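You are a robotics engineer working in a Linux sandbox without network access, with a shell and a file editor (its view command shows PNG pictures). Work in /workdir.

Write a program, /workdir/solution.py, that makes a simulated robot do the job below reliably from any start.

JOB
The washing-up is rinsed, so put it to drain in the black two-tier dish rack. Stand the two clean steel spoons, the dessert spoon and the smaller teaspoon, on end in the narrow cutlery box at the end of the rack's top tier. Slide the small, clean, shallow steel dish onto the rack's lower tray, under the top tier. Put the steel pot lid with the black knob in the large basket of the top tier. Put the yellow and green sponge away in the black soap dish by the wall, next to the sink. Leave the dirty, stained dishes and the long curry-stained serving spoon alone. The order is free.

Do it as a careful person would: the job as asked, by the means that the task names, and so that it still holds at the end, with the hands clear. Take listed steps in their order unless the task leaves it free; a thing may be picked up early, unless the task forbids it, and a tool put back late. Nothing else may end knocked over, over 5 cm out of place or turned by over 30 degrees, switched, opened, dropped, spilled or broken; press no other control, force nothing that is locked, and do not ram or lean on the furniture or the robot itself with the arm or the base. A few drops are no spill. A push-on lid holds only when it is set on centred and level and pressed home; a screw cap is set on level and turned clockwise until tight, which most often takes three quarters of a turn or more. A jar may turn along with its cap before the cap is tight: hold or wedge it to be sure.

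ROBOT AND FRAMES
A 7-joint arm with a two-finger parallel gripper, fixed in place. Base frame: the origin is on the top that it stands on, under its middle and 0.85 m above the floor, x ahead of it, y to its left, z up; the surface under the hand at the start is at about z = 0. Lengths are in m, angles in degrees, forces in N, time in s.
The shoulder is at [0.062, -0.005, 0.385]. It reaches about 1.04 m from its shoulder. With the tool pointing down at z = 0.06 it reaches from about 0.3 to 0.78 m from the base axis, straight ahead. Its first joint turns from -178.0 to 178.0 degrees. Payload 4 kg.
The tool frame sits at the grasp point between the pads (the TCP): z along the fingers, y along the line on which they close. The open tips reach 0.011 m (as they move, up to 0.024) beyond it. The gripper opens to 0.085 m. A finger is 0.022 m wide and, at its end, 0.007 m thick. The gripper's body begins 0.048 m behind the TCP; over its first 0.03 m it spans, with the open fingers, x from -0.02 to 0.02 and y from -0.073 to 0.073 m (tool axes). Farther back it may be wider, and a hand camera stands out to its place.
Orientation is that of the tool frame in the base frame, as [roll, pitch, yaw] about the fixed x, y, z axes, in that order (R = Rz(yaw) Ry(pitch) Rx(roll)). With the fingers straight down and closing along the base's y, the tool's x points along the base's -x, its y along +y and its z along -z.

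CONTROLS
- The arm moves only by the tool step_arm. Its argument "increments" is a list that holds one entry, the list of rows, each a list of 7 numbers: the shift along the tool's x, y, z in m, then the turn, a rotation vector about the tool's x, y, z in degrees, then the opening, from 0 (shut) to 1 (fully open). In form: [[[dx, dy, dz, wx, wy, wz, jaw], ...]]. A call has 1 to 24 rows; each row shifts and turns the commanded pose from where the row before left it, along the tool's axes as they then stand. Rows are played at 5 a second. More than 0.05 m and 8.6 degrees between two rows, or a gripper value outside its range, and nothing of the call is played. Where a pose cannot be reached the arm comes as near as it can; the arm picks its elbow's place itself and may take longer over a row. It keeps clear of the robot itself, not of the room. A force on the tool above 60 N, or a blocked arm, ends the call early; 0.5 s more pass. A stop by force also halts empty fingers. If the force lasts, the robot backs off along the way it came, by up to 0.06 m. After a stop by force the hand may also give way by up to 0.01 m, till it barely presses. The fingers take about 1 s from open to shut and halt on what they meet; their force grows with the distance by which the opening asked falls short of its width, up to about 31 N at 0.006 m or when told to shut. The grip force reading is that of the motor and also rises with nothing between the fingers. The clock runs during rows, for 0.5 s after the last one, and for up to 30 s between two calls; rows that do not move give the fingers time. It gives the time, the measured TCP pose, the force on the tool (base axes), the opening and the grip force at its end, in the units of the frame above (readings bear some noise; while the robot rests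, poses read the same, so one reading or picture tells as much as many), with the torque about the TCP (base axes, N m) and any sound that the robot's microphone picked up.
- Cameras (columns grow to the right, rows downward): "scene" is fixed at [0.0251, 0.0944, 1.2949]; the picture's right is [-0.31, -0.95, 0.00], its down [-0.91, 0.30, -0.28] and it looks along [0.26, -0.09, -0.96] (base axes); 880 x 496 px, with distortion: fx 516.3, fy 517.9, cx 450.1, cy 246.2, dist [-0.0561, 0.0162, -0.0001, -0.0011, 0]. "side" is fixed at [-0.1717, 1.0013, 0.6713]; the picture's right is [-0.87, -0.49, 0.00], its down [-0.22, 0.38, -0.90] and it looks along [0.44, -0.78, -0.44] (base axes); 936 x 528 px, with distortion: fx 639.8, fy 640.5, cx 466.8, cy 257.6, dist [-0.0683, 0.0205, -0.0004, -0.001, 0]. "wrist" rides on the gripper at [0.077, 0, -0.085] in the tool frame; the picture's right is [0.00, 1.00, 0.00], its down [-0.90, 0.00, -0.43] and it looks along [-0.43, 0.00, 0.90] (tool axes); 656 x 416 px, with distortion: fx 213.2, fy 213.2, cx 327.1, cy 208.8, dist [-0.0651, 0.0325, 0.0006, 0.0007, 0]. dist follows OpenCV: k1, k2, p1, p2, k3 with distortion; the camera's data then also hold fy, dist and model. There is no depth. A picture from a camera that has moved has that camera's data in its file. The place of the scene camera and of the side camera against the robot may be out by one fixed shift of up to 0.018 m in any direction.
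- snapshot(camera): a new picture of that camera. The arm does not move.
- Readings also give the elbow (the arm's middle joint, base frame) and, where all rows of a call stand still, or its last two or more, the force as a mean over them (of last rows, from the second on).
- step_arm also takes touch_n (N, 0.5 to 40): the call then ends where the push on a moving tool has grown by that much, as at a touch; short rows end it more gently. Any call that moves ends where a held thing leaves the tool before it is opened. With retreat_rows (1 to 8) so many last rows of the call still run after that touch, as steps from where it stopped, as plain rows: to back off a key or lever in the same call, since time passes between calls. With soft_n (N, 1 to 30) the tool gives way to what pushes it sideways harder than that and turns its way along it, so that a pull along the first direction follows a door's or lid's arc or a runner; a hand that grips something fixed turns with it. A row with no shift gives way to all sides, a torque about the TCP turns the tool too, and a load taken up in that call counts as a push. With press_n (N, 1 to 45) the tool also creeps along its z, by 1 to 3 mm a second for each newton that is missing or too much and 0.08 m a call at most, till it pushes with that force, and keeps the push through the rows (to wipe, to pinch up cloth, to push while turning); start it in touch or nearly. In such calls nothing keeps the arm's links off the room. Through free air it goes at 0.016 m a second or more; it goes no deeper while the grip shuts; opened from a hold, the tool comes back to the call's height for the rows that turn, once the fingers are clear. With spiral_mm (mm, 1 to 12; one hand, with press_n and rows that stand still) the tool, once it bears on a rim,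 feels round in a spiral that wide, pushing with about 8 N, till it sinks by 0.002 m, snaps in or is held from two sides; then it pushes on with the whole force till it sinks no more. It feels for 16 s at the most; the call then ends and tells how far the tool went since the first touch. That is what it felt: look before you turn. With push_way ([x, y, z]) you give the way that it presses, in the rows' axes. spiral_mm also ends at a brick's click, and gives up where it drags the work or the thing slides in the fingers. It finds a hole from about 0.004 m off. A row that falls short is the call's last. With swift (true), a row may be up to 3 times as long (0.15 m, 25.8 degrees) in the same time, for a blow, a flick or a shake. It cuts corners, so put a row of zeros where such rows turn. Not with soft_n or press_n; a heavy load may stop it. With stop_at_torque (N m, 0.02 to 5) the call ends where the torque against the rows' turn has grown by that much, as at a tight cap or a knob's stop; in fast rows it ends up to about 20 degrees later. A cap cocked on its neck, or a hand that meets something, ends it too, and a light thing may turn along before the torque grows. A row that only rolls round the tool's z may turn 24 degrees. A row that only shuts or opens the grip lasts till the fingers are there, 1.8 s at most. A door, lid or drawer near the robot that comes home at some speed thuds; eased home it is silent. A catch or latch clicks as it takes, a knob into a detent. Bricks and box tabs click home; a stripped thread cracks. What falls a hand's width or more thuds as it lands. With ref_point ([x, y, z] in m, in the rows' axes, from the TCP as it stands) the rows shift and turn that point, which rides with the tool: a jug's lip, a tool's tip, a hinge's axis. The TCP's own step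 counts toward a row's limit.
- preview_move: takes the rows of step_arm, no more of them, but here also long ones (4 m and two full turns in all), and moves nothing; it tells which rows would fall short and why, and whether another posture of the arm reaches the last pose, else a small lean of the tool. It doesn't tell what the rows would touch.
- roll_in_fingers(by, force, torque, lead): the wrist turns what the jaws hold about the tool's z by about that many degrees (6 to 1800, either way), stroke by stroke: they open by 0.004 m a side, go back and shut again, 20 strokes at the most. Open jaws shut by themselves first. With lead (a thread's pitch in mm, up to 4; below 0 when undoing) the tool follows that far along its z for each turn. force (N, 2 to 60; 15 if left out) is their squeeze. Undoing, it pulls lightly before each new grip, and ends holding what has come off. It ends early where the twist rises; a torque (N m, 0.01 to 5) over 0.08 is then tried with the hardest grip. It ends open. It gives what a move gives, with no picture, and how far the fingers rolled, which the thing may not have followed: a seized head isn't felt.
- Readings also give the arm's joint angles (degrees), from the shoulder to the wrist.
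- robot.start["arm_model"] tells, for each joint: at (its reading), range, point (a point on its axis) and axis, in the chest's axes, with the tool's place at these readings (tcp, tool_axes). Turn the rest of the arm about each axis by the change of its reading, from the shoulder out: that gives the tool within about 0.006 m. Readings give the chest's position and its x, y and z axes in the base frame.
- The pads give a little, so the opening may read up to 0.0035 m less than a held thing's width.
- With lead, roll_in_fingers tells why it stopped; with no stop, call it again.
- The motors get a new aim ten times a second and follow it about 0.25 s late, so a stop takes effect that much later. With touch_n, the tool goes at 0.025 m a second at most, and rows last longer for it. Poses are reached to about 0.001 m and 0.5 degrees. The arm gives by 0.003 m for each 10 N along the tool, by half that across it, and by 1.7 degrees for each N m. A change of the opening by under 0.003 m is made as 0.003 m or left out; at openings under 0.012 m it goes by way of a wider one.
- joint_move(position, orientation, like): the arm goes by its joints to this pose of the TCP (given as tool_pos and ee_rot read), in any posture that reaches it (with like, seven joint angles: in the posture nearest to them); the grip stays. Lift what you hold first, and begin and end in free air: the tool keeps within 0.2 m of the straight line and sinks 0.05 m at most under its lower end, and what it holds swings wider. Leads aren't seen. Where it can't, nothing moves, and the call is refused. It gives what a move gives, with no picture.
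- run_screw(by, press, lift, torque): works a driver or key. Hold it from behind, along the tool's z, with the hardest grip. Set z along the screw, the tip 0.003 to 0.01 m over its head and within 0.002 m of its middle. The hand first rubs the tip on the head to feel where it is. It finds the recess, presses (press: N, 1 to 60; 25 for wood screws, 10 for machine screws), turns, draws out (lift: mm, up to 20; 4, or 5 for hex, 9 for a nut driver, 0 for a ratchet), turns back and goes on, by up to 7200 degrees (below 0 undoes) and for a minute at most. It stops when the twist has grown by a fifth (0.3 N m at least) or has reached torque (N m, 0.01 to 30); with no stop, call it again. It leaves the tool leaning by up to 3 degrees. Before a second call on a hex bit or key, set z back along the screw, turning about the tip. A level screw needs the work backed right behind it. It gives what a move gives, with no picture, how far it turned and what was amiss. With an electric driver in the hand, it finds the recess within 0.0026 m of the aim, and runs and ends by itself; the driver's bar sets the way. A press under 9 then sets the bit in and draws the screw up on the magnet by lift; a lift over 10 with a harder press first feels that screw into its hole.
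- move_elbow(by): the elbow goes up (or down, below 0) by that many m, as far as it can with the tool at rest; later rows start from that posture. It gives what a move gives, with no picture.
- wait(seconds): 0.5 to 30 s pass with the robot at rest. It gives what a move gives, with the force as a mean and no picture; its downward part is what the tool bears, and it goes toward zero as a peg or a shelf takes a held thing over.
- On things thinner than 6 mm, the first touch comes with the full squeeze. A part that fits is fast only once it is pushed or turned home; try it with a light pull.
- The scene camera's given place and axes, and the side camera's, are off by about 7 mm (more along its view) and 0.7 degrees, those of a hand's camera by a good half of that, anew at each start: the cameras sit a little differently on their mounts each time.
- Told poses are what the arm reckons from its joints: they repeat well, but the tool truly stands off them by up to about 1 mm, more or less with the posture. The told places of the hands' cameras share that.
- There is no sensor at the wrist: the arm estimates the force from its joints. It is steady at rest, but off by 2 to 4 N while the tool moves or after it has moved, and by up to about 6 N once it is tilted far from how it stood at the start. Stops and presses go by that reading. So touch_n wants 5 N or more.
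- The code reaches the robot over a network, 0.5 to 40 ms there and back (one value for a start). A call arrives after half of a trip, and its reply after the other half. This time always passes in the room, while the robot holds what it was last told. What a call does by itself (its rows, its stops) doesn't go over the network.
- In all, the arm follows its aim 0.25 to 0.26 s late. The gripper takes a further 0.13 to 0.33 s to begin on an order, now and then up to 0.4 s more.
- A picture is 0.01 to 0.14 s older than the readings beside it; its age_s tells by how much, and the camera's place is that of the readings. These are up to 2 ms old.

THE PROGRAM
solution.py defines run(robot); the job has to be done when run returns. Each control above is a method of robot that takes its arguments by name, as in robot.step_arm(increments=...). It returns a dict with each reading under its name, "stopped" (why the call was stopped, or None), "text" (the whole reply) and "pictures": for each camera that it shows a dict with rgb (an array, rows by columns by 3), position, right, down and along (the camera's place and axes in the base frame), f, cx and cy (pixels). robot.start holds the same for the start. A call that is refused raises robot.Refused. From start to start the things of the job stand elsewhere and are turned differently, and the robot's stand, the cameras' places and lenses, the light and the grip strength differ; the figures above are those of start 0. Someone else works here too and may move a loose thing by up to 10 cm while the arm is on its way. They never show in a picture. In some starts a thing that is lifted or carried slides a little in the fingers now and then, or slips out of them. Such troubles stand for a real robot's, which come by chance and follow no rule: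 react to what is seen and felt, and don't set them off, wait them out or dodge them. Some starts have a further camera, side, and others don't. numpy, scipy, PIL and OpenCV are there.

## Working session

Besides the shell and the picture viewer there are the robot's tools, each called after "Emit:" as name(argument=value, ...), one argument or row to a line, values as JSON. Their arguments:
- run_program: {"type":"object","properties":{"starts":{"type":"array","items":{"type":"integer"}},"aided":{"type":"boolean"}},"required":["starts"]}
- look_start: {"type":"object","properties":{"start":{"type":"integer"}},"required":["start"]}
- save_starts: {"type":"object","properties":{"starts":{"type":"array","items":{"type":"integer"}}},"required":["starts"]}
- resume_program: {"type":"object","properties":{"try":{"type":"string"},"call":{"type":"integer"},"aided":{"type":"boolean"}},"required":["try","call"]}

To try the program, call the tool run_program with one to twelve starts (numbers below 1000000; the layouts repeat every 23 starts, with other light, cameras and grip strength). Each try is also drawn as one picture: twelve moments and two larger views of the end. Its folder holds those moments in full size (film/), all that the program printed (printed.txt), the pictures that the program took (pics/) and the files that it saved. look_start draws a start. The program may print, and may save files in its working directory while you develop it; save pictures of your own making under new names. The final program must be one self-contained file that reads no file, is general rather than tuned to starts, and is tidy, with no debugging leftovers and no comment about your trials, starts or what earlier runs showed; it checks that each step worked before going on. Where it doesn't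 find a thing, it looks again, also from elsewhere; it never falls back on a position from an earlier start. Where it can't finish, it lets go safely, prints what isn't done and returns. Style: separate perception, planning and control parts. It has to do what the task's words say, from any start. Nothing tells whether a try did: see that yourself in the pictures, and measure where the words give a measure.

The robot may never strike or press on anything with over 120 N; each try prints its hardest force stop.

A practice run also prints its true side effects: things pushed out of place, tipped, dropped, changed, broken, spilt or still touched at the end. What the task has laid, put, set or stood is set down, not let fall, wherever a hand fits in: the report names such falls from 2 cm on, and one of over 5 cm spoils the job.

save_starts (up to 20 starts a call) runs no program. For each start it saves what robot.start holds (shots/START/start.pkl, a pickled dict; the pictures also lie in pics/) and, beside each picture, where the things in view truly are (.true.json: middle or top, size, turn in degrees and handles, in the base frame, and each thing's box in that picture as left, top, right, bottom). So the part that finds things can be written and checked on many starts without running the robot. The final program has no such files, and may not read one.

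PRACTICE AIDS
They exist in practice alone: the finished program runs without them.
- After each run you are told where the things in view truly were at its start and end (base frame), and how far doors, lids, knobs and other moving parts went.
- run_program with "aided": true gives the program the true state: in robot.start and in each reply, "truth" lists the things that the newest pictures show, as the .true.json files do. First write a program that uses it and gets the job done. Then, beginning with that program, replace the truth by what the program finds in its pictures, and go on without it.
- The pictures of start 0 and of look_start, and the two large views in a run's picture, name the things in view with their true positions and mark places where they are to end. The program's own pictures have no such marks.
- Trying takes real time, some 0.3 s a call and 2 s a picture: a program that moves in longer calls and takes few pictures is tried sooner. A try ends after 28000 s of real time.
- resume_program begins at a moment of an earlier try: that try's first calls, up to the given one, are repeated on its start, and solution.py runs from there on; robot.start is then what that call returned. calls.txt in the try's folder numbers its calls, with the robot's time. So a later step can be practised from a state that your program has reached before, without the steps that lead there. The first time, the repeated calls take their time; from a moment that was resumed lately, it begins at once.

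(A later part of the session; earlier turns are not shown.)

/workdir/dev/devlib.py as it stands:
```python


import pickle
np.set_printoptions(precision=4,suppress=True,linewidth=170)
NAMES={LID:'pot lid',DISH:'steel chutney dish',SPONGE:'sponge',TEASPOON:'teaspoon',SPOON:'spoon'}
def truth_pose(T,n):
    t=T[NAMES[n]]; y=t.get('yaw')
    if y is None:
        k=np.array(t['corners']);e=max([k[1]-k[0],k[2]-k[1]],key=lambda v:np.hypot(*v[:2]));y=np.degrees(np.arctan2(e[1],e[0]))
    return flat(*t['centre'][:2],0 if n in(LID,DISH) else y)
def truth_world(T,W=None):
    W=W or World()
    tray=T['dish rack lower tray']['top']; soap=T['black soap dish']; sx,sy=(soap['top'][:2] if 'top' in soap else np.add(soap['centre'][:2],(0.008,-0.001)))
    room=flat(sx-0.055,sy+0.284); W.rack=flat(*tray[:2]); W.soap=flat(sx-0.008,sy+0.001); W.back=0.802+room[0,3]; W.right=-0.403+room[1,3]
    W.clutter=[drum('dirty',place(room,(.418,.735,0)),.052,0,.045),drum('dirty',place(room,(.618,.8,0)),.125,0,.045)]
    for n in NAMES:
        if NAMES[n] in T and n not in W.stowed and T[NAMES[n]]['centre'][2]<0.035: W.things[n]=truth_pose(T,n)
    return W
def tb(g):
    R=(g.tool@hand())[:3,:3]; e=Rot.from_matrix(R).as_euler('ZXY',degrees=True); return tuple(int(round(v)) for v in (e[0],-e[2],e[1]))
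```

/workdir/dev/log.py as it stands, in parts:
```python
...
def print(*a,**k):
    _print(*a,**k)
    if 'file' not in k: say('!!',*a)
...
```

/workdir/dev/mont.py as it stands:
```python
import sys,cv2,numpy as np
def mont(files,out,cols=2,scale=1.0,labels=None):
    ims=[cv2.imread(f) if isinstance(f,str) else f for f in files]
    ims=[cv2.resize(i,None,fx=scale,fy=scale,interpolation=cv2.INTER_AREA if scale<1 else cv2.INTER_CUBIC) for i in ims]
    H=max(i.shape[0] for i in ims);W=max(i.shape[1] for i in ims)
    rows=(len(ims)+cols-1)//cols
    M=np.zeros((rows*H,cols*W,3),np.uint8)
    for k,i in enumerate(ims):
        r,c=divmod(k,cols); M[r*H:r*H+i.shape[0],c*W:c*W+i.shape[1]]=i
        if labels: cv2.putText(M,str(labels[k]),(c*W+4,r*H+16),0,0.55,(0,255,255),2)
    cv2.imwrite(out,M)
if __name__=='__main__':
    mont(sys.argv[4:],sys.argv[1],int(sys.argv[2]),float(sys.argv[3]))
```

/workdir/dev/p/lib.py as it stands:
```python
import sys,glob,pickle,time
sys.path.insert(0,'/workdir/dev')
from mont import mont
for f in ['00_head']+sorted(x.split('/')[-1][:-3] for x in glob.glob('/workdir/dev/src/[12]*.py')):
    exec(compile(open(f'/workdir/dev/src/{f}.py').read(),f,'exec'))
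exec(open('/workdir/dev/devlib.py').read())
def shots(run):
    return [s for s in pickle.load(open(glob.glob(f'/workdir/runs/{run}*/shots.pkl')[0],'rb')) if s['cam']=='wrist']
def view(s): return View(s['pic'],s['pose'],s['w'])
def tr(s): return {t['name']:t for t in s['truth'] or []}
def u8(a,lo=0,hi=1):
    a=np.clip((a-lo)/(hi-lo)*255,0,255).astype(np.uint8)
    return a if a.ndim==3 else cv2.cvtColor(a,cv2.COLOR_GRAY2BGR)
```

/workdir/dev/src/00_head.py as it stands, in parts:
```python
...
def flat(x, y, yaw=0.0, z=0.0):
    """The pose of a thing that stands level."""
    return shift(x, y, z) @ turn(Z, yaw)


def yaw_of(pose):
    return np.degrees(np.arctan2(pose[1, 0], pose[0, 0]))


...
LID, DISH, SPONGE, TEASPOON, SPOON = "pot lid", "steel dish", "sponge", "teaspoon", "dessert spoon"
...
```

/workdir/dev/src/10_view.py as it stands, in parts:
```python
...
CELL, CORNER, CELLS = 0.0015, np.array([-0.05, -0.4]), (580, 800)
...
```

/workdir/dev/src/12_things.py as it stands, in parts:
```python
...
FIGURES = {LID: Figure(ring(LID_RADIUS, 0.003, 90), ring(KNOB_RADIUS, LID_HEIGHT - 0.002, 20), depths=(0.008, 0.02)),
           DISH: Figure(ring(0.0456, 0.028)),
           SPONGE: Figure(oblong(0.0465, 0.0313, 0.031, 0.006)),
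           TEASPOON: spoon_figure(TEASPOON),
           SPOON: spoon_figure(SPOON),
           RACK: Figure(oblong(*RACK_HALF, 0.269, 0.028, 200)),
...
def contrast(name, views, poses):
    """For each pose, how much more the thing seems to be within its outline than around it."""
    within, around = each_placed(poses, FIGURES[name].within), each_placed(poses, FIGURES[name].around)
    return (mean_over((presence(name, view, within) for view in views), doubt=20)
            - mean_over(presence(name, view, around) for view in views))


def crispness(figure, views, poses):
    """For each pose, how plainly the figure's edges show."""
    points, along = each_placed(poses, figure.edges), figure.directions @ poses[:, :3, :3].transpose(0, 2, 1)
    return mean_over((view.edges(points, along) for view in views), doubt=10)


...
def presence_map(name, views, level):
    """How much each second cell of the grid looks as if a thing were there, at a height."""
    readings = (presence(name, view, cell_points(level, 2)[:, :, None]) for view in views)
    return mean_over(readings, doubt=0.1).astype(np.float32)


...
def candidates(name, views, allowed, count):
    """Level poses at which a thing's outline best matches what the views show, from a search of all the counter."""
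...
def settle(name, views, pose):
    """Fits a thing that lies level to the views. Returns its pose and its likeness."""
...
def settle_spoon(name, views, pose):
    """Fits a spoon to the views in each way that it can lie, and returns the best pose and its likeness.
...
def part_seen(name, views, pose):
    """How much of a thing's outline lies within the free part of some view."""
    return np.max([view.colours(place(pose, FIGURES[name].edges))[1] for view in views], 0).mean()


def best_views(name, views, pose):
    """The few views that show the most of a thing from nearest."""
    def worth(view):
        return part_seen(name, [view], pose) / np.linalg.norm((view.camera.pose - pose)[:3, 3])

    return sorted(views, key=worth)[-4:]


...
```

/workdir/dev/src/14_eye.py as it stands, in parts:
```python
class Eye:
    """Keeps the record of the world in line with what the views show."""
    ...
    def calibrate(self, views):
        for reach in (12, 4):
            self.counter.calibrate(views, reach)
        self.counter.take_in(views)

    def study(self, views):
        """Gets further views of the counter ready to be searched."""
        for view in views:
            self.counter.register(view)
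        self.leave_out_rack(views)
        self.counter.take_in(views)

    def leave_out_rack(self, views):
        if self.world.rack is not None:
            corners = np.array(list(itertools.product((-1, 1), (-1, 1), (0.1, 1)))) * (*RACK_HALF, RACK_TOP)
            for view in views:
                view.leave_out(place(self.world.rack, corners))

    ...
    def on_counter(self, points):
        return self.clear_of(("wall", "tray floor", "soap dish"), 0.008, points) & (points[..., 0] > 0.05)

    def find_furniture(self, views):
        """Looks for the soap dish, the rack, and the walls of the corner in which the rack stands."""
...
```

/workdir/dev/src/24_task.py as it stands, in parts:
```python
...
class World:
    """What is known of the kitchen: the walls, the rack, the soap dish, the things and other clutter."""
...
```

```bash
cd /workdir/dev/src; cat 26_moves*
```

```text
# Planning: grasps, places and the ways between them -----------------------------------------------

@dataclass
class Grasp:
    """The tool's pose in a thing's frame, the openings before and in the grip, and how awkward it is.
    Grasps of the same kind differ only by a turn that leaves the thing looking the same."""
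    tool: np.ndarray
    opening: float
    closed: float
    cost: float
    kind: tuple

    def load(self, name):
        """The spheres that outline the held thing, in the tool frame."""
        spheres = thing_spheres(name)
        return np.c_[place(inv(self.tool), spheres[:, :3]), spheres[:, 3]]


@dataclass
class Berth:
    """The poses that a thing passes on its way to rest, the solids that it may touch there, and the way
    in which the hand leaves once the fingers are clear."""
    way: list
    rests_on: tuple
    away: np.ndarray
    cost: float = 0.0

    def way_out(self, tool):
        drawn_back = tool @ shift(z=-0.04)
        return [drawn_back, frame(self.away) @ drawn_back]

    def tool_poses(self, grasp):
        """The tool along the way to the thing's rest and out again."""
        poses = [pose @ grasp.tool for pose in self.way]
        return poses + self.way_out(poses[-1])


@dataclass
class Transfer:
    """One move of a thing: the grasp, the tool's poses from above the thing to the berth, all its poses,
    and the postures to begin in. It is final unless the thing is only moved on the counter to be taken anew."""
    grasp: Grasp
    carry: list
    berth: Berth
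    way: list
    postures: np.ndarray

    @property
    def final(self):
        return "counter" not in self.berth.rests_on

    @property
    def dragged(self):
        return self.grasp.opening == 0


LIFT = 0.07
OPEN_COUNTER = np.array([0.38, 0.42, 0])
SPOON_GRIP = {TEASPOON: -0.32, SPOON: -0.18}


def pinch(spot, orientation, depth, lowest=None, opening=0.0):
    """The tool's pose with the point that lies `depth` along it at a spot. With `lowest`, the pose is
    lifted or lowered so that the lowest corner of the fingertips is at that height."""
    tool = shift(*spot) @ orientation @ shift(z=-depth)
    if lowest is not None:
        corners = [(x, y * (opening / 2 + 0.005), fingertip(opening)) for x in (-0.011, 0.011) for y in (-1, 1)]
        tool = raised(tool, lowest - place(tool, corners)[:, 2].min())
    return tool


def grasps(name, pose, final):
    """Ways to take a thing, the best first. More of them will do where it is only moved on the counter."""
    found = []
    if name == LID:
        for heading, tilt in itertools.product(range(0, 360, 30), (0, -15, -30, -45)):
            found.append(Grasp(pinch((0, 0, KNOB_LEVEL), hand(heading, tilt), 0.008), 0.07, 0, -tilt / 10, (tilt,)))
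    elif name == DISH:
        for heading, side, tilt in itertools.product(range(0, 360, 20), (-1, 1), (50,) if final else (0, -25)):
            tool = pinch((0, side * 0.042, 0.027), hand(0, tilt, -side * 10), 0.009 if final else 0.006)
            found.append(Grasp(turn(Z, heading) @ raised(tool, 0.002 * final), 0.026, 0, abs(tilt) / 25, (tilt, side)))
    elif name == SPONGE:
        ways = (itertools.product((0, -15, 15, -30, 30), (0,), (0,)) if final else
                itertools.product((0, -15, 15, -30, 30, -45, -60), (0, -12, 12), (0, -15, 15)))
        for (tilt, bank, skew), end in itertools.product(ways, (0, 180)):
            tool = pinch((0, 0, 0.016), hand(end + skew, tilt, bank), 0.006, 0.002, 0.06)
            cost = abs(tilt) / 50 + abs(bank) / 8 + abs(skew) / 10
            found.append(Grasp(tool, FULL_OPENING, 0.032, cost, (tilt, bank, skew)))
    else:
        ways = (itertools.product((SPOON_GRIP[name],), (180,), (-30, -20, -40)) if final else
                itertools.product((-0.1, 0.05, -0.3), (0, 180), (0, -15, 15, -30, 30, -45, -60)))
        for along, heading, tilt in ways:
            spot = place(inv(footing(name, pose)) @ pose, spoon_point(name, along)) * [1, 1, 0]
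            cost = abs(tilt + 28) / 20 if final else abs(tilt) / 20 + 6 * abs(along + 0.1)
            found.append(Grasp(pinch(spot, hand(heading, tilt), 0.02, 0.0003, 0.022), 0.022, 0, cost, (along, heading, tilt)))
    to_thing = inv(pose) @ footing(name, pose)
    return sorted((replace(grasp, tool=to_thing @ grasp.tool) for grasp in found), key=lambda grasp: grasp.cost)


def fingertip_holds(name, pose, toward):
    """Ways to draw the sponge or a spoon toward some heading with an edge of the shut fingertips.
    The edge presses on a spot, or hooks in some way beyond the smooth back of a spoon's bowl."""
    if name == SPONGE:
        spots = [((x, 0, SPONGE_SIZE[2]), 0) for x in (0, -0.025, 0.025)]
    elif pose[2, 2] > 0:
        spots = [(spoon_point(name, along) * [1, 1, 0.5 if along > 0.2 else 1], 0) for along in (-0.3, 0.33, -0.43, -0.1)]
    else:
        spots = [(SPOON_LENGTH[name] * np.array([0.33, 0, 0.03]), beyond * SPOON_LENGTH[name]) for beyond in (0.08, 0.04)]
        spots.append((spoon_point(name, -0.2), 0))
    found = []
    for (rank, (spot, beyond)), heading, tilt in itertools.product(enumerate(spots), range(0, 360, 30), (-12, -27, -42, -55)):
        tool = flat(*place(pose, spot)[:2], heading) @ shift(-beyond, 0, place(pose, spot)[2]) @ hand(0, tilt)
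        cost = 0.3 * rank - tilt / 30 + abs(wrapped(heading - toward)) / 90
        found.append(Grasp(inv(pose) @ tool @ shift(0.01, 0, -fingertip(0)), 0, 0, cost, ("fingertips", rank)))
    return found


def leaning_spoon(name, grasp, rack, x, veer):
    """The way of a spoon from beside the rack into the cutlery box. It stands on the tip of its bowl, square to
    the end wall, and leans on that wall just a little, so that its foot does not slide."""
    def axes(line, side):
        side = unit(side - (side @ line) * line)
        return np.stack([line, side, np.cross(line, side)], 1)

    height, gap = RACK_TOP - TIER_FLOOR, 0.007
    foot = 0.03 if grasp.tool[2, 2] < 0 else 0.035
    tip, shaft = spoon_point(name, 0.5), spoon_point(name, 0.5 - height / SPOON_LENGTH[name])
    standing = frame((x, BOX_END - foot, TIER_FLOOR), axes(unit([0, foot - gap, height]), X))
    rest = rack @ standing @ inv(frame(tip, axes(unit(shaft - tip), grasp.tool[:3, 1])))
    inward = frame(-0.012 * rack[:3, 1]) @ rest
    above = raised(inward, height + 0.03)
    beside = frame(above[:3, 3] + 0.09 * rack[:3, 1], (turn(Z, veer) @ above)[:3, :3])
    return [beside, above, raised(inward, 0.035), raised(rest, 0.018), rest]


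def berths(name, grasp, world):
    """Ways to put a thing where the job wants it, when it is held in a certain grasp."""
    found, rack = [], world.rack
    held_yaw = yaw_of(grasp.tool @ hand())
    if name == LID:
        for heading in range(0, 360, 30):
            rest = rack @ flat(0, BASKET_MIDDLE, heading - held_yaw, RIB_TOP + 0.005)
            found.append(Berth([raised(rest, 0.095), rest], ("ribs",), 0.05 * Z))
    elif name == DISH:
        side = np.sign(grasp.kind[1])
        for depth, y, heading, pitch in itertools.product((-0.068, -0.076), np.arange(-0.15, 0.16, 0.03),
                                                          (55, 40, 25), (0, 4)):
            rest = rack @ flat(depth, y, side * heading, TRAY_FLOOR + 0.0007 * pitch) @ turn(Y, -pitch) @ turn(Z, -held_yaw)
            out = -rack[:3, 0]
            offsets = (0.07 * out + 0.04 * Z, 0.016 * out + 0.024 * Z, 0.002 * out + 0.012 * Z, 0 * Z)
            found.append(Berth([frame(offset) @ rest for offset in offsets], ("tray floor", "tray rim"),
                               0.04 * out + 0.01 * Z, -60 * (depth + 0.068) + pitch / 10))
    elif name == SPONGE:
        for end, skew in itertools.product((0, 180), (0, -15, 15, -30, 30, 90)):
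            rest = world.soap @ SOAP_PAD @ flat(-0.003, 0.005, end + skew - yaw_of(SOAP_PAD))
            found.append(Berth([raised(rest, 0.065), rest], ("soap dish",), 0.04 * Z, abs(skew) / 30))
    else:
        # The dessert spoon leaves the front of the box to the teaspoon.
        front = (-0.103, -0.096, -0.084, -0.072) if name == TEASPOON else ()
        for x, veer in itertools.product((*front, *np.arange(-0.06, 0.06, 0.012)), (17, 8)):
            cost = 30 * abs(x + (0.096 if name == TEASPOON else 0.036))
            found.append(Berth(leaning_spoon(name, grasp, rack, x, veer), ("tier floor",), 0.012 * rack[:3, 1], cost))
    return sorted(found, key=lambda berth: berth.cost)


def stages(name, pose):
    """Places on the open counter where a thing can be laid to be taken anew, the handiest first."""
    found, lying = [], inv(footing(name, pose)) @ pose
    is_round = name in (LID, DISH)
    yaws = (0, 90, 180, 270) if is_round else (90, 270, 60, 240) if name == SPONGE else (90, 60, 120)
    for x, y, yaw in itertools.product(np.arange(0.26, 0.55, 0.07), np.arange(0.3, 0.55, 0.07), yaws):
        rest = flat(x, y, yaw) @ lying
        cost = 8 * np.linalg.norm(rest[:2, 3] - OPEN_COUNTER[:2]) + (0 if is_round else abs(yaw % 180 - 90) / 60)
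        found.append(Berth([raised(rest, 0.06), rest], ("counter",), 0.035 * Z, cost))
    return sorted(found, key=lambda berth: berth.cost)


def swing_between(a, b):
    """By how many degrees the line on which the fingers close turns about the vertical from a to b."""
    return wrapped(yaw_of(b @ turn(Z, 90)) - yaw_of(a @ turn(Z, 90)))


def carried(lifted, entry, bends, count):
    """The tool's poses (n, count, 4, 4) on ways from one pose to another. Each way is given by a row of
    numbers: whether it swings the long way round, and how it departs from the straight way at two gates
    in its place, in the part of the tilting done and in the part of the swing done."""
    short = swing_between(lifted, entry)
    swing = np.radians(short - 360 * np.sign(short) * (bends[:, :1] > 0.8) * (abs(short) > 80))
    tilt = Rot.from_matrix((inv(turn(Z, short) @ lifted) @ entry)[:3, :3]).as_rotvec()
    t = np.arange(1, count + 1) / count
    tents = np.stack([np.interp(t, np.linspace(0, 1, 4), np.eye(4)[gate]) for gate in (1, 2)], 1)
    aside = tents @ (bends[:, 1:11].reshape(-1, 2, 5) * [0.09, 0.09, 0.06, 0.2, 0.2])
    poses = np.tile(np.eye(4), (len(bends), count, 1, 1))
    poses[..., :3, 3] = lifted[:3, 3] + t[:, None] * (entry - lifted)[:3, 3] + aside[..., :3]
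    poses[..., :3, :3] = (spin(Z, swing * (t + aside[..., 4])) @ lifted[:3, :3]
                          @ spin(unit(tilt), np.linalg.norm(tilt) * (t + aside[..., 3])))
    return poses


class Strategy:
    """Chooses views, grasps and places that the arm can reach without touching anything else."""
    CLOSE_MARGIN = 0.004
    AMPLE_EASE = 6

    def __init__(self, planner, world):
        self.planner, self.world = planner, world
        self.misses, self.stagings = collections.Counter(), collections.Counter()

    def gap(self, poses, spheres, skip=()):
        """The least gap between the room and spheres that ride on the tool through the poses."""
        coarse = self.planner.hand_gap(poses, spheres, skip).min()
        return coarse if coarse < 0 else self.planner.hand_gap(through(poses), spheres, skip).min()

    def is_open(self, start, pose, opening):
        """Whether the hand can go straight from a posture to a pose."""
        poses = [self.planner.kin.pose(start), pose]
        return (self.gap(poses, np.vstack(hand_spheres(opening))) > self.CLOSE_MARGIN
                and len(self.planner.straight(start, poses)[0]) > 0)

    def judge(self, poses, opening, start, skip, pads_skip):
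        """The cost of taking the hand through the poses, or None if it cannot be done."""
        pads, body = hand_spheres(opening)
        gap = self.gap(poses, body, skip)
        if gap > self.CLOSE_MARGIN:
            gap = min(gap, self.gap(poses, pads, skip + pads_skip))
        if gap <= self.CLOSE_MARGIN:
            return None
        costs = self.planner.entries(start, poses)[1]
        return 60 * max(0.015 - gap, 0) + costs[0] + 3 / len(costs) if len(costs) else None

    def viewpoint(self, eye, heading, start, target=None):
        """Postures that put the camera in free air at a point, or near it, with about that heading. It looks
        down, or toward a target. None if there are none."""
        spheres = np.vstack(hand_spheres(FULL_OPENING))
        toward = unit((np.array([0.35, 0.3, 0]) - eye) * [1, 1, 0])
        for by, aside, more in itertools.product((0, 0.03, 0.06, 0.1, 0.15, 0.2), (0, 25, -25, 60, -60, 100, -100), (0, 17, -13)):
            camera = flat(*(eye + by * toward)[:2], heading + aside, eye[2])
            ahead = 0 if target is None else np.degrees(np.arctan2(place(inv(camera), target)[0], eye[2]))
            pose = camera @ hand(0, 0.7 * ahead - 12 + more) @ shift(*-CAMERA_SPOT)
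            if self.planner.hand_gap([pose], spheres)[0] > 0.03:
                postures = self.planner.entries(start, [pose])[0]
                if len(postures) > 2:
                    return postures
        return None

    @staticmethod
    def workable(options, extra_cost, count):
        """Up to so many (cost, index) of the options that will do. Options come cheapest first, and those
        that cost much more than the first one that will do are not tried."""
        found = []
        for index, option in enumerate(options):
            if found and option.cost > options[found[0][1]].cost + (1.5 if len(found) < count else 0.01):
                break
            extra = extra_cost(option)
            if extra is not None:
                found.append((option.cost + extra, index))
        return sorted(found)[:count]

    def pick_cost(self, name, pose, grasp, start):
        grip = pose @ grasp.tool
        return self.judge([raised(grip, LIFT), grip], grasp.opening, start, (name,), ("counter",))

    def berth_cost(self, name, berth, grasp, start):
        poses = berth.tool_poses(grasp)
        margin = 0.03 if "counter" in berth.rests_on else 0.001
        if self.gap(poses[:-2], grasp.load(name), (name, *berth.rests_on)) < margin:
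            return None
        return self.judge(poses, grasp.opening, start, (name,), berth.rests_on)

    def carry_costs(self, name, spheres, postures, ways, ending):
        """What it costs to carry a thing along each of some ways from each of some postures. A good way
        is short and low, stays clear of the room and leaves the joints some play."""
        kin, q, cost = self.planner.kin, postures, 0
        for pose in [*ways[:, 1::2].transpose(1, 0, 2, 3), *ending]:
            moved, miss = kin.follow(q, pose, steps=1)
            spare, jump = np.minimum(kin.slack(moved), moved[:, 5]), np.abs(moved - q).max(1)
            cost = cost + 0.3 * jump + 3 * np.maximum(jump - 0.25, 0) + 20 * np.maximum(miss - 0.01, 0)
            cost += np.clip(1 - spare / 0.2, 0, 4) ** 2 / 2 + np.clip(1 - self.planner.arm_gap(moved) / 0.02, 0, 4) ** 2 / 2
            q = moved
        gaps = self.planner.hand_gap(ways.reshape(-1, 4, 4), spheres, (name,)).reshape(len(q), -1)
        crowding = np.clip(1 - gaps / 0.04, 0, 4) ** 2
        cost += crowding.sum(1) + 8 * crowding.max(1) + 800 * np.clip(0.02 - gaps.min(1), 0, 0.02)
        turns = np.linalg.norm(np.diff(ways[..., :3, :3], axis=1), axis=(2, 3))
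        steps = np.maximum(np.linalg.norm(np.diff(ways[..., :3, 3], axis=1), axis=2), 0.17 * turns)
        return cost + ((1 + 10 * ways[:, 1:, 2, 3]) * steps).sum(1)

    def connect(self, name, pose, grasp, berth, start):
        """A transfer with this grasp and berth, or None if no way between them is found."""
        grip, ending = pose @ grasp.tool, berth.tool_poses(grasp)
        lifted, spheres = raised(grip, LIFT), np.vstack([*hand_spheres(grasp.opening), grasp.load(name)])
        postures = self.planner.kin.postures(lifted)
        postures = postures[self.planner.straight(postures, [lifted, grip])[0]]

        def costs(bends):
            chosen = np.clip((0.5 + 0.25 * bends[:, 11]) * len(postures), 0, len(postures) - 1).astype(int)
            return self.carry_costs(name, spheres[::2], postures[chosen], carried(lifted, ending[0], bends, 42),
                                    through(ending, 0.06, 12))

        carry = list(carried(lifted, ending[0], least(costs, 12, rounds=10, count=90)[None], 3)[0])
        gaps = self.planner.hand_gap(through([lifted, *carry]), spheres, (name,))
        if gaps.min() < min(0.01, gaps[0] - 0.001, gaps[-1] - 0.001):
            return None
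        way = [lifted, grip, lifted, *carry, *ending]
        postures, _ = self.planner.entries(start, way)
        return Transfer(grasp, carry, berth, way, postures) if len(postures) > 1 else None

    def transfers(self, name, pose, start, final):
        """Transfers of a thing to its place or else to the open counter, the best first."""
        options = grasps(name, pose, final)
        pairs, open_berths = [], {}
        for cost, index in self.workable(options, lambda grasp: self.pick_cost(name, pose, grasp, start), 8):
            grasp = options[index]
            places = berths(name, grasp, self.world) if final else stages(name, pose)
            kind = grasp.kind if final else index
            if kind not in open_berths:
                open_berths[kind] = self.workable(places, lambda b: self.berth_cost(name, b, grasp, start), 6 if final else 2)
            for extra, berth in ((extra, places[i]) for extra, i in open_berths[kind]):
                swing = swing_between(pose @ grasp.tool, berth.way[0] @ grasp.tool)
                pairs.append((cost + extra + abs(swing) / 120, grasp, berth))
        for _ in range(min(len(pairs), 10)):
            (_, grasp, berth), *pairs = sorted(pairs, key=lambda pair: pair[0])
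            transfer = self.connect(name, pose, grasp, berth, start)
            if transfer is not None:
                yield transfer
            pairs = [(cost + 0.5 * (other is grasp), other, berth) for cost, other, berth in pairs]

    def drags(self, name, pose, start):
        """Transfers that draw a thing toward the open counter under the fingertips, for where no grasp fits."""
        toward = np.degrees(np.arctan2(*(OPEN_COUNTER - pose[:3, 3])[1::-1]))
        holds = sorted((replace(hold, cost=hold.cost + self.misses[name, hold.kind])
                        for hold in fingertip_holds(name, pose, toward)), key=lambda hold: hold.cost)
        body = thing_spheres(name)
        room = min(self.gap([pose], body, (name, "counter")) - 0.002, 0.01)
        for _, index in self.workable(holds, lambda hold: self.pick_cost(name, pose, hold, start), 8):
            for length, veer in itertools.product((0.1, 0.06), (0, 30, -30, 60, -60, 85, -85)):
                berth = Berth([frame(place(turn(Z, toward + veer), length * X)) @ pose], ("counter",), 0.03 * Z)
                grip, end = pose @ holds[index].tool, berth.way[-1] @ holds[index].tool
                way = [raised(grip, LIFT), grip, end, raised(end, 0.04)]
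                if (self.gap([pose, *berth.way], body, (name, "counter")) > room
                        and self.judge(way, 0, start, (name,), ("counter",)) is not None):
                    yield Transfer(holds[index], way[2:], berth, way, self.planner.entries(start, way)[0])
                    break

    def ease(self, name, transfer):
        """How much play a transfer leaves the elbow. It counts for less where a spoon is swung far round
        high up, and for each time that its grasp was tried in vain."""
        swings = name in SPOON_LENGTH and transfer.final and abs(swing_between(transfer.way[0], transfer.carry[-1])) > 110
        return (2 if swings else len(transfer.postures)) - 4 * self.misses[name, transfer.grasp.kind]

    def options(self, name, pose, start):
        """Transfers with their ease: those to the thing's place, and then those to a spot on the counter.
        These are no easier than the way on from there, and count for less each time."""
        for transfer in self.transfers(name, pose, start, final=True):
            yield self.ease(name, transfer), transfer
        for transfer in itertools.islice(self.transfers(name, pose, start, final=False), 4):
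            for onward in self.transfers(name, transfer.berth.way[-1], start, final=True):
                yield min(self.ease(name, transfer), self.ease(name, onward) - 2 * self.stagings[name]), transfer

    def plan(self, name, start):
        """The next transfer for a thing: the first that is easy enough, or else the easiest. None if there is none."""
        pose, best, most = self.world.things[name], None, -np.inf
        for ease, transfer in self.options(name, pose, start):
            if ease > most:
                best, most = transfer, ease
            if ease >= self.AMPLE_EASE:
                break
        if most < 0 and name not in (LID, DISH):
            drags = itertools.islice(self.drags(name, pose, start), 4)
            best = max(drags, key=lambda drag: min(len(drag.postures), self.AMPLE_EASE), default=best)
        return best
```

```bash
cd /workdir; cat dev/p/show.py; cat dev/p/sr2.py; cat dev/log.py | head -120; grep -n "" runs/037_start75/log.txt | tail -60 | cut -c1-200
```

```text
exec(open('/workdir/dev/p/lib.py').read())
# show.py cols scale run:idx ...
ims=[];lab=[];C={}
for a in sys.argv[3:]:
    r,i=a.split(':'); C.setdefault(r,None)
    if C[r] is None: C[r]=shots(r)
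    for k in i.split(','):
        s=C[r][int(k)]; ims.append((255*(s['pic']['rgb'][...,::-1]/255.)**0.75).astype(np.uint8)); lab.append(f"{r[4:]} #{k} {s['tag']}")
mont(ims,'/workdir/dev/m1.png',int(sys.argv[1]),float(sys.argv[2]),lab)
exec(open('/workdir/dev/p/lib.py').read())
ALL={}; _sg=sightings
def sightings(n,*a,**k):
    r=_sg(n,*a,**k); ALL[n]=sorted([round(float(x[1]),2) for x in r])[::-1]; return r
lo=Eye.leave_out_rack
for run,n,groups in eval(sys.argv[1]):
  SS=shots(run)
  for use in (0,1):
    Eye.leave_out_rack=lo if use else (lambda s,v:None)
    W=World(); E=Eye(W); V=[view(s) for s in SS[:12]]; E.calibrate(V); E.find_furniture(V); o=[]
    for a in groups:
        V=[view(s) for s in SS[a-3:a]]; E.study(V); T={}
        for s in SS[a-3:a]: T.update(tr(s))
        t=T[NAMES[n]]; true=flat(*t['centre'][:2],t['yaw']); W.things={}; r=E.find_thing(n,V,near=true)
        o.append((ALL[n][:2],np.round((inv(true)@W.things[n])[:2,3]*1000).tolist() if r else None))
    print(run,use,*o,flush=True)


# ---- dev logging (never used for control) ----
import time as _t
LOG=open('log.txt','w'); TR={}; SHOTS=[]; T0=_t.process_time(); NOW=[0]; TAG=['']
def say(*a): print(f'[{NOW[0]:.0f}]',*a,file=LOG,flush=True)
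_print=print
def print(*a,**k):
    _print(*a,**k)
    if 'file' not in k: say('!!',*a)
def upd(o):
    NOW[0]=o.get('time',NOW[0])
    for t in o.get('truth') or []: TR[t['name']]=dict(t,at=NOW[0])
def tru(n,tool=None):
    t=TR.get(NAMES[n])
    if not t: return ''
    return f"true {t['centre']} yaw {t.get('yaw')} tilt {t.get('tilt')}"+('' if tool is None else f" inhand {np.round(place(inv(tool),t['centre'])*1000).astype(int)}")+(' OLD' if t['at']<NOW[0] else '')
def wrap(cls,name,after=None,before=None):
    f=getattr(cls,name)
    def g(self,*a,**k):
        if before: before(self,*a,**k)
        r=f(self,*a,**k)
        if after: after(self,r,*a,**k)
        return r
    setattr(cls,name,g)
def _note(s,r,o):
    upd(o); s.reply=o
    if o.get('stopped') or o.get('sound'): say('   stop:',(o.get('stopped') or '')[:70],o.get('sound') or '',o['tool_pos'],o['wrist_force'],'w',o['grip_width'])
wrap(Arm,'note',_note)
def _view(s):
    o=s.robot.snapshot(camera='wrist'); upd(o)
    SHOTS.append(dict(pic=o['pictures']['wrist'],tag=TAG[0],cam='wrist',pose=s.pose.copy(),truth=o.get('truth'),w=s.width))
    return View(o['pictures']['wrist'],s.pose,s.width)
Arm.view=_view
_sw=Arm.swing
def _swing(s,q):
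    try: _sw(s,q)
    except s.robot.Refused as e: say('REFUSED',str(e)[:90],np.degrees(s.joints).round(),np.degrees(q).round()); raise
    if np.abs(s.joints-q).max()>.12: say('   posture off',np.degrees(s.joints-q).round(),np.degrees(q).round())
Arm.swing=_swing
def _ft(s,r,n,views,near=None):
    p=s.world.things.get(n); t=TR.get(NAMES[n]); e=''
    if r and t: e=f"err {np.round((p[:2,3]-t['centre'][:2])*1000,1)}"+(f" {wrapped(yaw_of(p)-t['yaw']):.1f} tilt {t.get('tilt')}" if n not in (LID,DISH) and t.get('yaw') is not None else '')
    say('  find',n,len(views),f'#{len(SHOTS)}',(f"{p[:2,3].round(3)} {yaw_of(p):.0f} up {p[2,1]:.1f},{p[2,2]:.1f} lik {LIK.get(n)} "+e) if r else f'NOT FOUND lik {LIK.get(n)} '+tru(n))
wrap(Eye,'find_thing',_ft)
LIK={}; _sg=sightings
def sightings(n,*a,**k):
    r=_sg(n,*a,**k); LIK[n]=sorted([round(float(x[1]),2) for x in r])[::-1][:2]; return r
wrap(Eye,'find_furniture',lambda s,r,v:say('furniture',round(s.world.back,3),round(s.world.right,3),*[None if p is None else (p[:2,3].round(3),round(float(yaw_of(p)),1)) for p in (s.world.rack,s.world.soap)],LIK,s.counter.correction.round(4)))
wrap(Eye,'find_clutter',lambda s,r,v:say('clutter',[(*c.pose[:2,3].round(2).tolist(),round(float(c.radius),2)) for c in s.world.clutter]))
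wrap(Eye,'guesses',lambda s,r,n,v:say('  GUESSES',n,[p[:2,3].round(2).tolist() for p in r],LIK.get(n),tru(n)))
_cl=climb; LAST=[0]
def climb(*a,**k):
    r=_cl(*a,**k); LAST[0]=r[1]; return r
wrap(Eye,'lies_at',lambda s,r,n,v,p,play=.002:say('  lies_at',n,f'#{len(SHOTS)-1}',r,round(float(LAST[0]),2),tru(n)))
wrap(Eye,'in_place',lambda s,r,n,v:say('  in_place',n,f'#{len(SHOTS)-1}',r,round(float(LAST[0]),2),'want',s.world.stowed[n][:3,3].round(3),tru(n)))
def _pl(s,t,n,q):
    if t is None: say('PLAN',n,'NONE'); return
    r=inv(s.world.rack)@t.berth.way[-1] if t.final else t.berth.way[-1]
    say('PLAN',n,'final' if t.final else 'DRAG' if t.dragged else 'STAGE',t.grasp.kind,'head',round(yaw_of(t.way[0]@hand())),'->',round(yaw_of(t.way[-1]@hand())),'berth',r[:2,3].round(3),len(t.postures),'p',np.degrees(t.postures[0]).round(),f'cpu {_t.process_time()-T0:.0f}')
wrap(Strategy,'plan',_pl)
def _tag(x):
    def f(s,*a,**k): TAG[0]=x+' '+(a[0] if a and isinstance(a[0],str) else '')
    return f
for _n in ('survey','search','look_closely','move','take','check_place'): wrap(Job,_n,before=_tag(_n))
wrap(Job,'take',lambda s,r,n,p,g:say('  lifted',n,'w',s.arm.width,tru(n,s.arm.pose),'nominal',np.round(inv(g.tool)[:3,3]*1000).astype(int)))
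wrap(Job,'set_down',lambda s,r,n,t:say('  down',n,tru(n)),lambda s,n,t:say('  above',n,'w',s.arm.width,tru(n,s.arm.pose)))
wrap(Job,'press_flat',lambda s,r,g:say('  pressed',PRESS[0],'->',tilts(s.arm.view())),lambda s,g:PRESS.__setitem__(0,tilts(0)))
PRESS=[0]
def tilts(_): return [(TR[NAMES[n]].get('tilt'),TR[NAMES[n]]['centre'][:2]) for n in SPOON_LENGTH if NAMES[n] in TR and TR[NAMES[n]]['at']>=NOW[0]-.3]
wrap(Job,'drag',lambda s,r,n,p,t:(s.arm.view(),say('  dragged',n,'want',t.berth.way[-1][:2,3],tru(n))))
wrap(Job,'back_out',lambda s,r,n,*a:say('  backed out',s.arm.pose[:3,3],tru(n)))
def _so(s,o,rows=1):
    if rows==5: say('  release at',s.pose[:3,3],'F',s.reply['wrist_force'],'w',s.width)
wrap(Arm,'set_opening',before=_so)
def run(robot):
    try: Job(robot).run()
    finally:
        say('end cpu',round(_t.process_time()-T0),'pics',len(SHOTS)); pickle.dump(SHOTS,open('shots.pkl','wb'))
86:[489] PLAN dessert spoon final (-0.18, 180, -30) head -93 -> -90 berth [-0.036  0.209] 8 p [  68.   52.   36.  125. -111.   49.  144.] cpu 100
87:[508]   lies_at dessert spoon #55 True 0.58 true [0.336, 0.438, 0.009] yaw 87.0 tilt 17
88:[514]    stop: stopped in row 7: the force on the tool changed by as much as was aske  [0.3309, 0.3954, 0.0336] [1.3, -0.5, 1.7] w 0.0
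89:[515]   pressed [(0, [0.453, 0.427]), (17, [0.336, 0.438])] -> [(0, [0.453, 0.427]), (0, [0.334, 0.439])]
90:[520]    stop: stopped in row 8: the force on the tool changed by as much as was aske  [0.3304, 0.3948, 0.0264] [0.2, -0.4, 0.5] w 0.022
91:[520]   lies_at dessert spoon #57 True 0.68 true [0.334, 0.439, 0.009] yaw 87.0 tilt 0
92:[523]   lifted dessert spoon w 0.0108 true [0.333, 0.439, 0.079] yaw 87.0 tilt 0 inhand [29  0 37] nominal [25  0 45]
93:[525]    stop: stopped in row 4: the held thing left the tool; the commanded pose is   [0.3986, 0.3201, 0.1318] [0.1, 0.8, 1.1] w 0.0
94:[527]   backed out [0.3989 0.3202 0.1319] true [0.365, 0.361, 0.009] yaw 91.0 tilt 4
95:[527] !! Trouble with the dessert spoon: it is not in the hand.
96:[545]   find teaspoon 3 #61 [0.453 0.427] 155 up 0.0,1.0 lik [1.01] err [0.5 0.4] -0.1 tilt 0
97:[545]   find dessert spoon 3 #61 [0.365 0.362] 90 up 0.0,1.0 lik [1.07] err [-0.1  0.9] -0.7 tilt 4
98:[563]   find teaspoon 3 #64 [0.454 0.427] 155 up 0.0,1.0 lik [1.0] err [0.6 0.3] 0.2 tilt 0
99:[563]   find dessert spoon 3 #64 [0.365 0.362] 90 up 0.0,1.0 lik [0.99] err [0.1 0.9] -0.6 tilt 4
100:[563] PLAN dessert spoon final (-0.18, 180, -30) head -90 -> -90 berth [-0.036  0.209] 8 p [  59.   55.   44.  127. -102.   61.  153.] cpu 117
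101:[583]   lies_at dessert spoon #64 True 0.7 true [0.365, 0.361, 0.009] yaw 91.0 tilt 4
102:[589]    stop: stopped in row 6: the force on the tool changed by as much as was aske  [0.3655, 0.3182, 0.0336] [1.1, 0.6, 1.8] w 0.0
103:[590]   pressed [(0, [0.453, 0.427]), (4, [0.365, 0.361])] -> [(0, [0.453, 0.427]), (0, [0.365, 0.361])]
104:[594]    stop: stopped in row 7: the force on the tool changed by as much as was aske  [0.3657, 0.3174, 0.0263] [-0.1, -0.3, 1.4] w 0.022
105:[594]   lies_at dessert spoon #66 True 0.72 true [0.365, 0.361, 0.009] yaw 91.0 tilt 0
106:[598]   lifted dessert spoon w 0.0104 true [0.364, 0.361, 0.079] yaw 91.0 tilt 0 inhand [28  0 37] nominal [25  0 45]
107:[602]   above dessert spoon w 0.0104 true [0.542, 0.109, 0.398] yaw -74.0 tilt 104 inhand [28  0 37]
108:[615]    stop: stopped in row 13: the force on the tool changed by as much as was ask  [0.5451, 0.0592, 0.3092] [0.2, -1.1, -0.5] w 0.0104
109:[616]   release at [0.5444 0.059  0.3101] F [0.1, -1.7, -0.4] w 0.0104
110:[620]   down dessert spoon true [0.544, 0.035, 0.271] yaw -89.0 tilt 106
111:[621]   in_place dessert spoon #67 True 1.09 want [0.545 0.021 0.274] true [0.544, 0.035, 0.271] yaw -89.0 tilt 106
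112:[637]   find teaspoon 3 #71 [0.453 0.427] 155 up 0.0,1.0 lik [1.02, 0.99] err [-0.1  0.4] 0.1 tilt 0
113:[637] PLAN teaspoon final (-0.32, 180, -30) head -25 -> -90 berth [-0.096  0.209] 17 p [ 25.  73. -15.  47. -11.  78. 127.] cpu 122
114:[650]   lies_at teaspoon #71 True 0.87 true [0.453, 0.427, 0.007] yaw 155.0 tilt 0
115:[657]    stop: stopped in row 9: the force on the tool changed by as much as was aske  [0.503, 0.4046, 0.0289] [2.0, 0.1, 2.1] w 0.0
116:[658]   pressed [(0, [0.453, 0.427]), (106, [0.544, 0.035])] -> [(1, [0.453, 0.427]), (106, [0.544, 0.035])]
117:[662]    stop: stopped in row 8: the force on the tool changed by as much as was aske  [0.5022, 0.4041, 0.0264] [-0.8, 1.7, 1.1] w 0.022
118:[662]   lies_at teaspoon #73 True 0.79 true [0.453, 0.427, 0.007] yaw 155.0 tilt 0
119:[666]   lifted teaspoon w 0.0092 true [0.453, 0.427, 0.077] yaw 154.0 tilt 0 inhand [38  0 44] nominal [34  0 50]
120:[669]    stop: stopped in row 13: the held thing left the tool; the commanded pose is  [0.5303, 0.2151, 0.2731] [1.2, 0.4, -1.6] w 0.0
121:[671]   backed out [0.5305 0.2153 0.2734] true [0.654, 0.137, 0.008] yaw 83.0 tilt 176
122:[671] !! Trouble with the teaspoon: it is not in the hand.
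123:[683]   find teaspoon 3 #77 NOT FOUND lik [] true [0.654, 0.137, 0.008] yaw 83.0 tilt 176
124:[733]   GUESSES teaspoon [[0.65, 0.13], [0.51, 0.07], [0.42, 0.07]] [0.81, 0.7] true [0.654, 0.137, 0.008] yaw 83.0 tilt 176
125:[757]   find teaspoon 3 #92 NOT FOUND lik [] true [0.654, 0.137, 0.008] yaw 83.0 tilt 176
126:[767]   find teaspoon 3 #95 [0.65 0.1 ] -92 up 0.0,1.0 lik [0.81] err [ -3.8 -37.4] -175.1 tilt 176
127:[776]   find teaspoon 3 #98 NOT FOUND lik [] true [0.654, 0.137, 0.008] yaw 83.0 tilt 176
128:[829]   GUESSES teaspoon [[0.65, 0.13], [0.51, 0.07]] [0.85, 0.7] true [0.654, 0.137, 0.008] yaw 83.0 tilt 176
129:[852]   find teaspoon 3 #113 NOT FOUND lik [] true [0.654, 0.137, 0.008] yaw 83.0 tilt 176
130:[863]   find teaspoon 3 #116 NOT FOUND lik [] true [0.654, 0.137, 0.008] yaw 83.0 tilt 176
131:[923]   GUESSES teaspoon [[0.65, 0.13], [0.65, 0.09]] [0.76, 0.74] true [0.654, 0.137, 0.008] yaw 83.0 tilt 176
132:[949]   find teaspoon 3 #131 NOT FOUND lik [] true [0.654, 0.137, 0.008] yaw 83.0 tilt 176
133:[957]   find teaspoon 3 #134 NOT FOUND lik [] true [0.654, 0.137, 0.008] yaw 83.0 tilt 176
134:[1010]   GUESSES teaspoon [[0.51, 0.07], [0.79, -0.07], [0.56, 0.07], [0.42, 0.07]] [0.71, 0.67] true [0.654, 0.137, 0.008] yaw 83.0 tilt 176
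135:[1025]    posture off [-11.   0. -11.  -0.  -0.  -0.   1.] [  26.    0.  -14.  121.   30.   64. -107.]
136:[1032]   find teaspoon 3 #149 [0.65  0.098] -92 up 0.0,1.0 lik [0.79] err [ -3.6 -38.6] -175.0 tilt 176
137:[1041]   find teaspoon 3 #152 NOT FOUND lik [] true [0.654, 0.137, 0.008] yaw 83.0 tilt 176
138:[1095]   GUESSES teaspoon [[0.65, 0.14], [0.52, 0.07]] [0.83, 0.68] true [0.654, 0.137, 0.008] yaw 83.0 tilt 176
139:[1115]   find teaspoon 3 #167 NOT FOUND lik [] true [0.654, 0.137, 0.008] yaw 83.0 tilt 176
140:[1126]   find teaspoon 3 #170 NOT FOUND lik [] true [0.654, 0.137, 0.008] yaw 83.0 tilt 176
141:[1185]   GUESSES teaspoon [[0.65, 0.09], [0.72, 0.69], [0.79, -0.15], [0.65, 0.13]] [0.73, 0.71] true [0.654, 0.137, 0.008] yaw 83.0 tilt 176
142:[1208]   find teaspoon 3 #185 NOT FOUND lik [] true [0.654, 0.137, 0.008] yaw 83.0 tilt 176
143:[1221]   find teaspoon 3 #188 NOT FOUND lik [] true [0.654, 0.137, 0.008] yaw 83.0 tilt 176
144:[1229] !! Not done: the teaspoon, because it was not found.
145:[1229] end cpu 199 pics 188
```

```bash
cd /workdir; export OMP_NUM_THREADS=1 OPENBLAS_NUM_THREADS=1; python3 dev/p/show.py 3 0.75 037_start75:89,90,91,110,111,112; cat dev/p/lib.py; grep -n "furniture" runs/037_start75/log.txt | cut -c1-250
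```

```text
import sys,glob,pickle,time
sys.path.insert(0,'/workdir/dev')
from mont import mont
for f in ['00_head']+sorted(x.split('/')[-1][:-3] for x in glob.glob('/workdir/dev/src/[12]*.py')):
    exec(compile(open(f'/workdir/dev/src/{f}.py').read(),f,'exec'))
exec(open('/workdir/dev/devlib.py').read())
def shots(run):
    return [s for s in pickle.load(open(glob.glob(f'/workdir/runs/{run}*/shots.pkl')[0],'rb')) if s['cam']=='wrist']
def view(s): return View(s['pic'],s['pose'],s['w'])
def tr(s): return {t['name']:t for t in s['truth'] or []}
def u8(a,lo=0,hi=1):
    a=np.clip((a-lo)/(hi-lo)*255,0,255).astype(np.uint8)
    return a if a.ndim==3 else cv2.cvtColor(a,cv2.COLOR_GRAY2BGR)
3:[56] furniture 0.802 -0.452 (array([ 0.582, -0.188]), 0.1) (array([ 0.046, -0.33 ]), -0.2) {'soap dish': [1.08, 0.78], 'dish rack': [1.42]} [ 0.0001  0.0036 -0.0063 -0.0053 -0.0029  0.0042]
```

View /workdir/dev/m1.png

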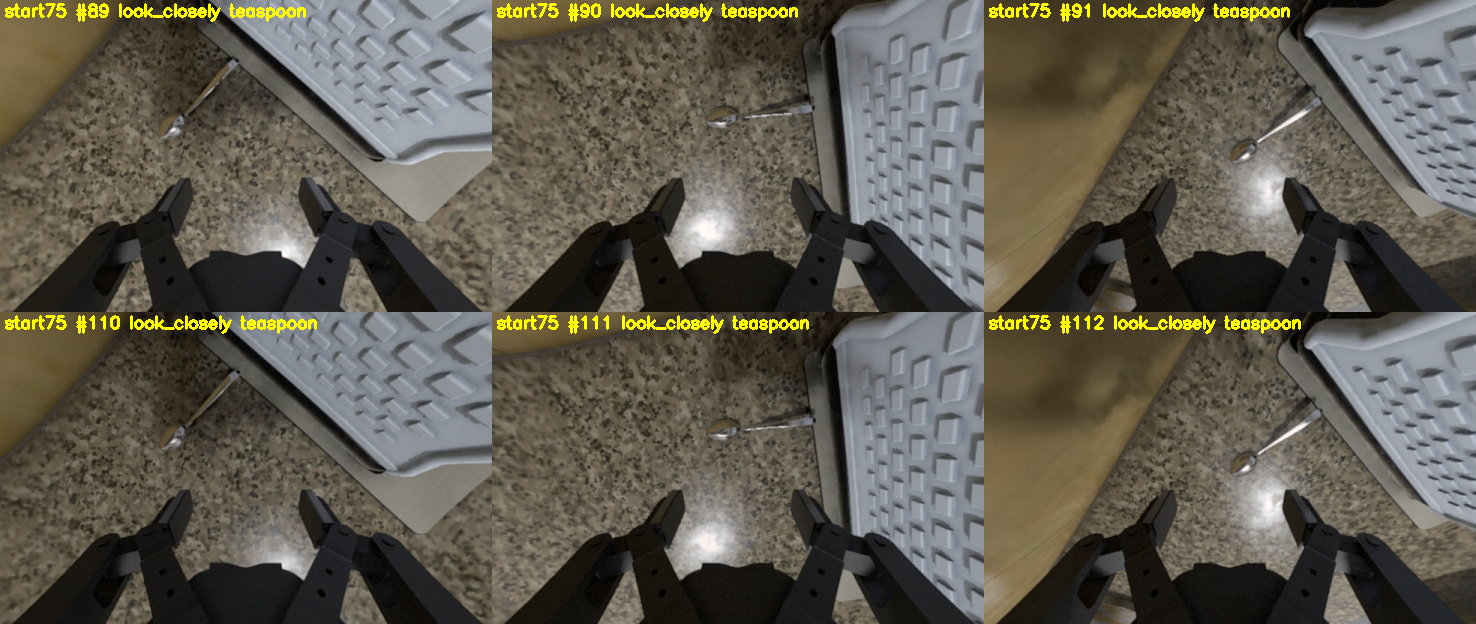

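```bash
cd /workdir; export OMP_NUM_THREADS=1 OPENBLAS_NUM_THREADS=1; cat > dev/p/d75.py <<'E'
exec(open('/workdir/dev/p/lib.py').read())
SS=shots('037_start75'); n=TEASPOON
W=World(); E=Eye(W); V=[view(s) for s in SS[:12]]; E.calibrate(V); E.find_furniture(V); E.leave_out_rack(V)
true=flat(.654,.137,83)
ims=[]
for a in (92,113):
    V=[view(s) for s in SS[a-3:a]]; E.study(V)
    al=lambda p:(np.linalg.norm(p[...,:2]-true[:2,3],axis=-1)<.16)&E.on_counter(p)
    for c in candidates(n,V,al,4):
        p,s=settle(n,best_views(n,V,c),c); p2,s2=settle_spoon(n,V,p)
        print(a,c[:2,3].round(3),round(yaw_of(c)),'->',p[:2,3].round(3),round(yaw_of(p)),round(s,2),'->',p2[:2,3].round(3),round(yaw_of(p2)),round(p2[2,2],1),round(s2,2),round(part_seen(n,V,p2),2))
    p,s=settle_spoon(n,V,true); print('true',p[:2,3].round(3),yaw_of(p),p[2,2],s,contrast(n,V,p[None]),crispness(FIGURES[n],V,p[None]),part_seen(n,V,p))
    m=presence_map(n,V,.008); i,j=((np.array([.654,.137])-CORNER)/(2*CELL)).astype(int)
    ims.append(cv2.resize(u8(m[i-40:i+40,j-50:j+50]),None,fx=4,fy=4,interpolation=0))
    for v in V:
        ims.append(cv2.resize(u8((v.cover*(v.weight>0))[2*i-80:2*i+80,2*j-100:2*j+100]),None,fx=2,fy=2,interpolation=0))
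mont(ims,'/workdir/dev/m1.png',4,1)
E
python3 dev/p/d75.py
```

```text
92 [0.655 0.161] -95 -> [0.657 0.152] -97 0.48 -> [0.657 0.15 ] -97 1.0 0.5 1.0
92 [0.652 0.119] 85 -> [0.656 0.132] 87 0.67 -> [0.653 0.137] 83 -1.0 0.96 1.0
92 [0.643 0.08 ] 80 -> [0.645 0.081] 80 0.44 -> [0.645 0.081] 80 1.0 0.44 0.76
92 [0.667 0.221] -100 -> [0.668 0.223] -100 0.27 -> [0.669 0.226] -100 -1.0 0.3 1.0
true [0.654 0.138] 83.1086049488535 -0.9975640502598241 1.0001803191730247 [0.5306] [0.7349] 1.0
113 [0.655 0.158] -95 -> [0.654 0.141] -97 0.56 -> [0.653 0.136] -98 1.0 0.63 1.0
113 [0.652 0.116] -95 -> [0.653 0.135] -97 0.64 -> [0.653 0.136] -97 1.0 0.64 1.0
113 [0.643 0.077] 80 -> [0.645 0.074] 82 0.45 -> [0.645 0.074] 82 1.0 0.45 0.71
113 [0.658 0.2  ] 85 -> [0.657 0.185] 88 0.45 -> [0.655 0.175] 89 -1.0 0.51 1.0
true [0.653 0.138] 83.06583843570837 -0.9975640502598242 1.0502366297735524 [0.588] [0.7562] 1.0
```

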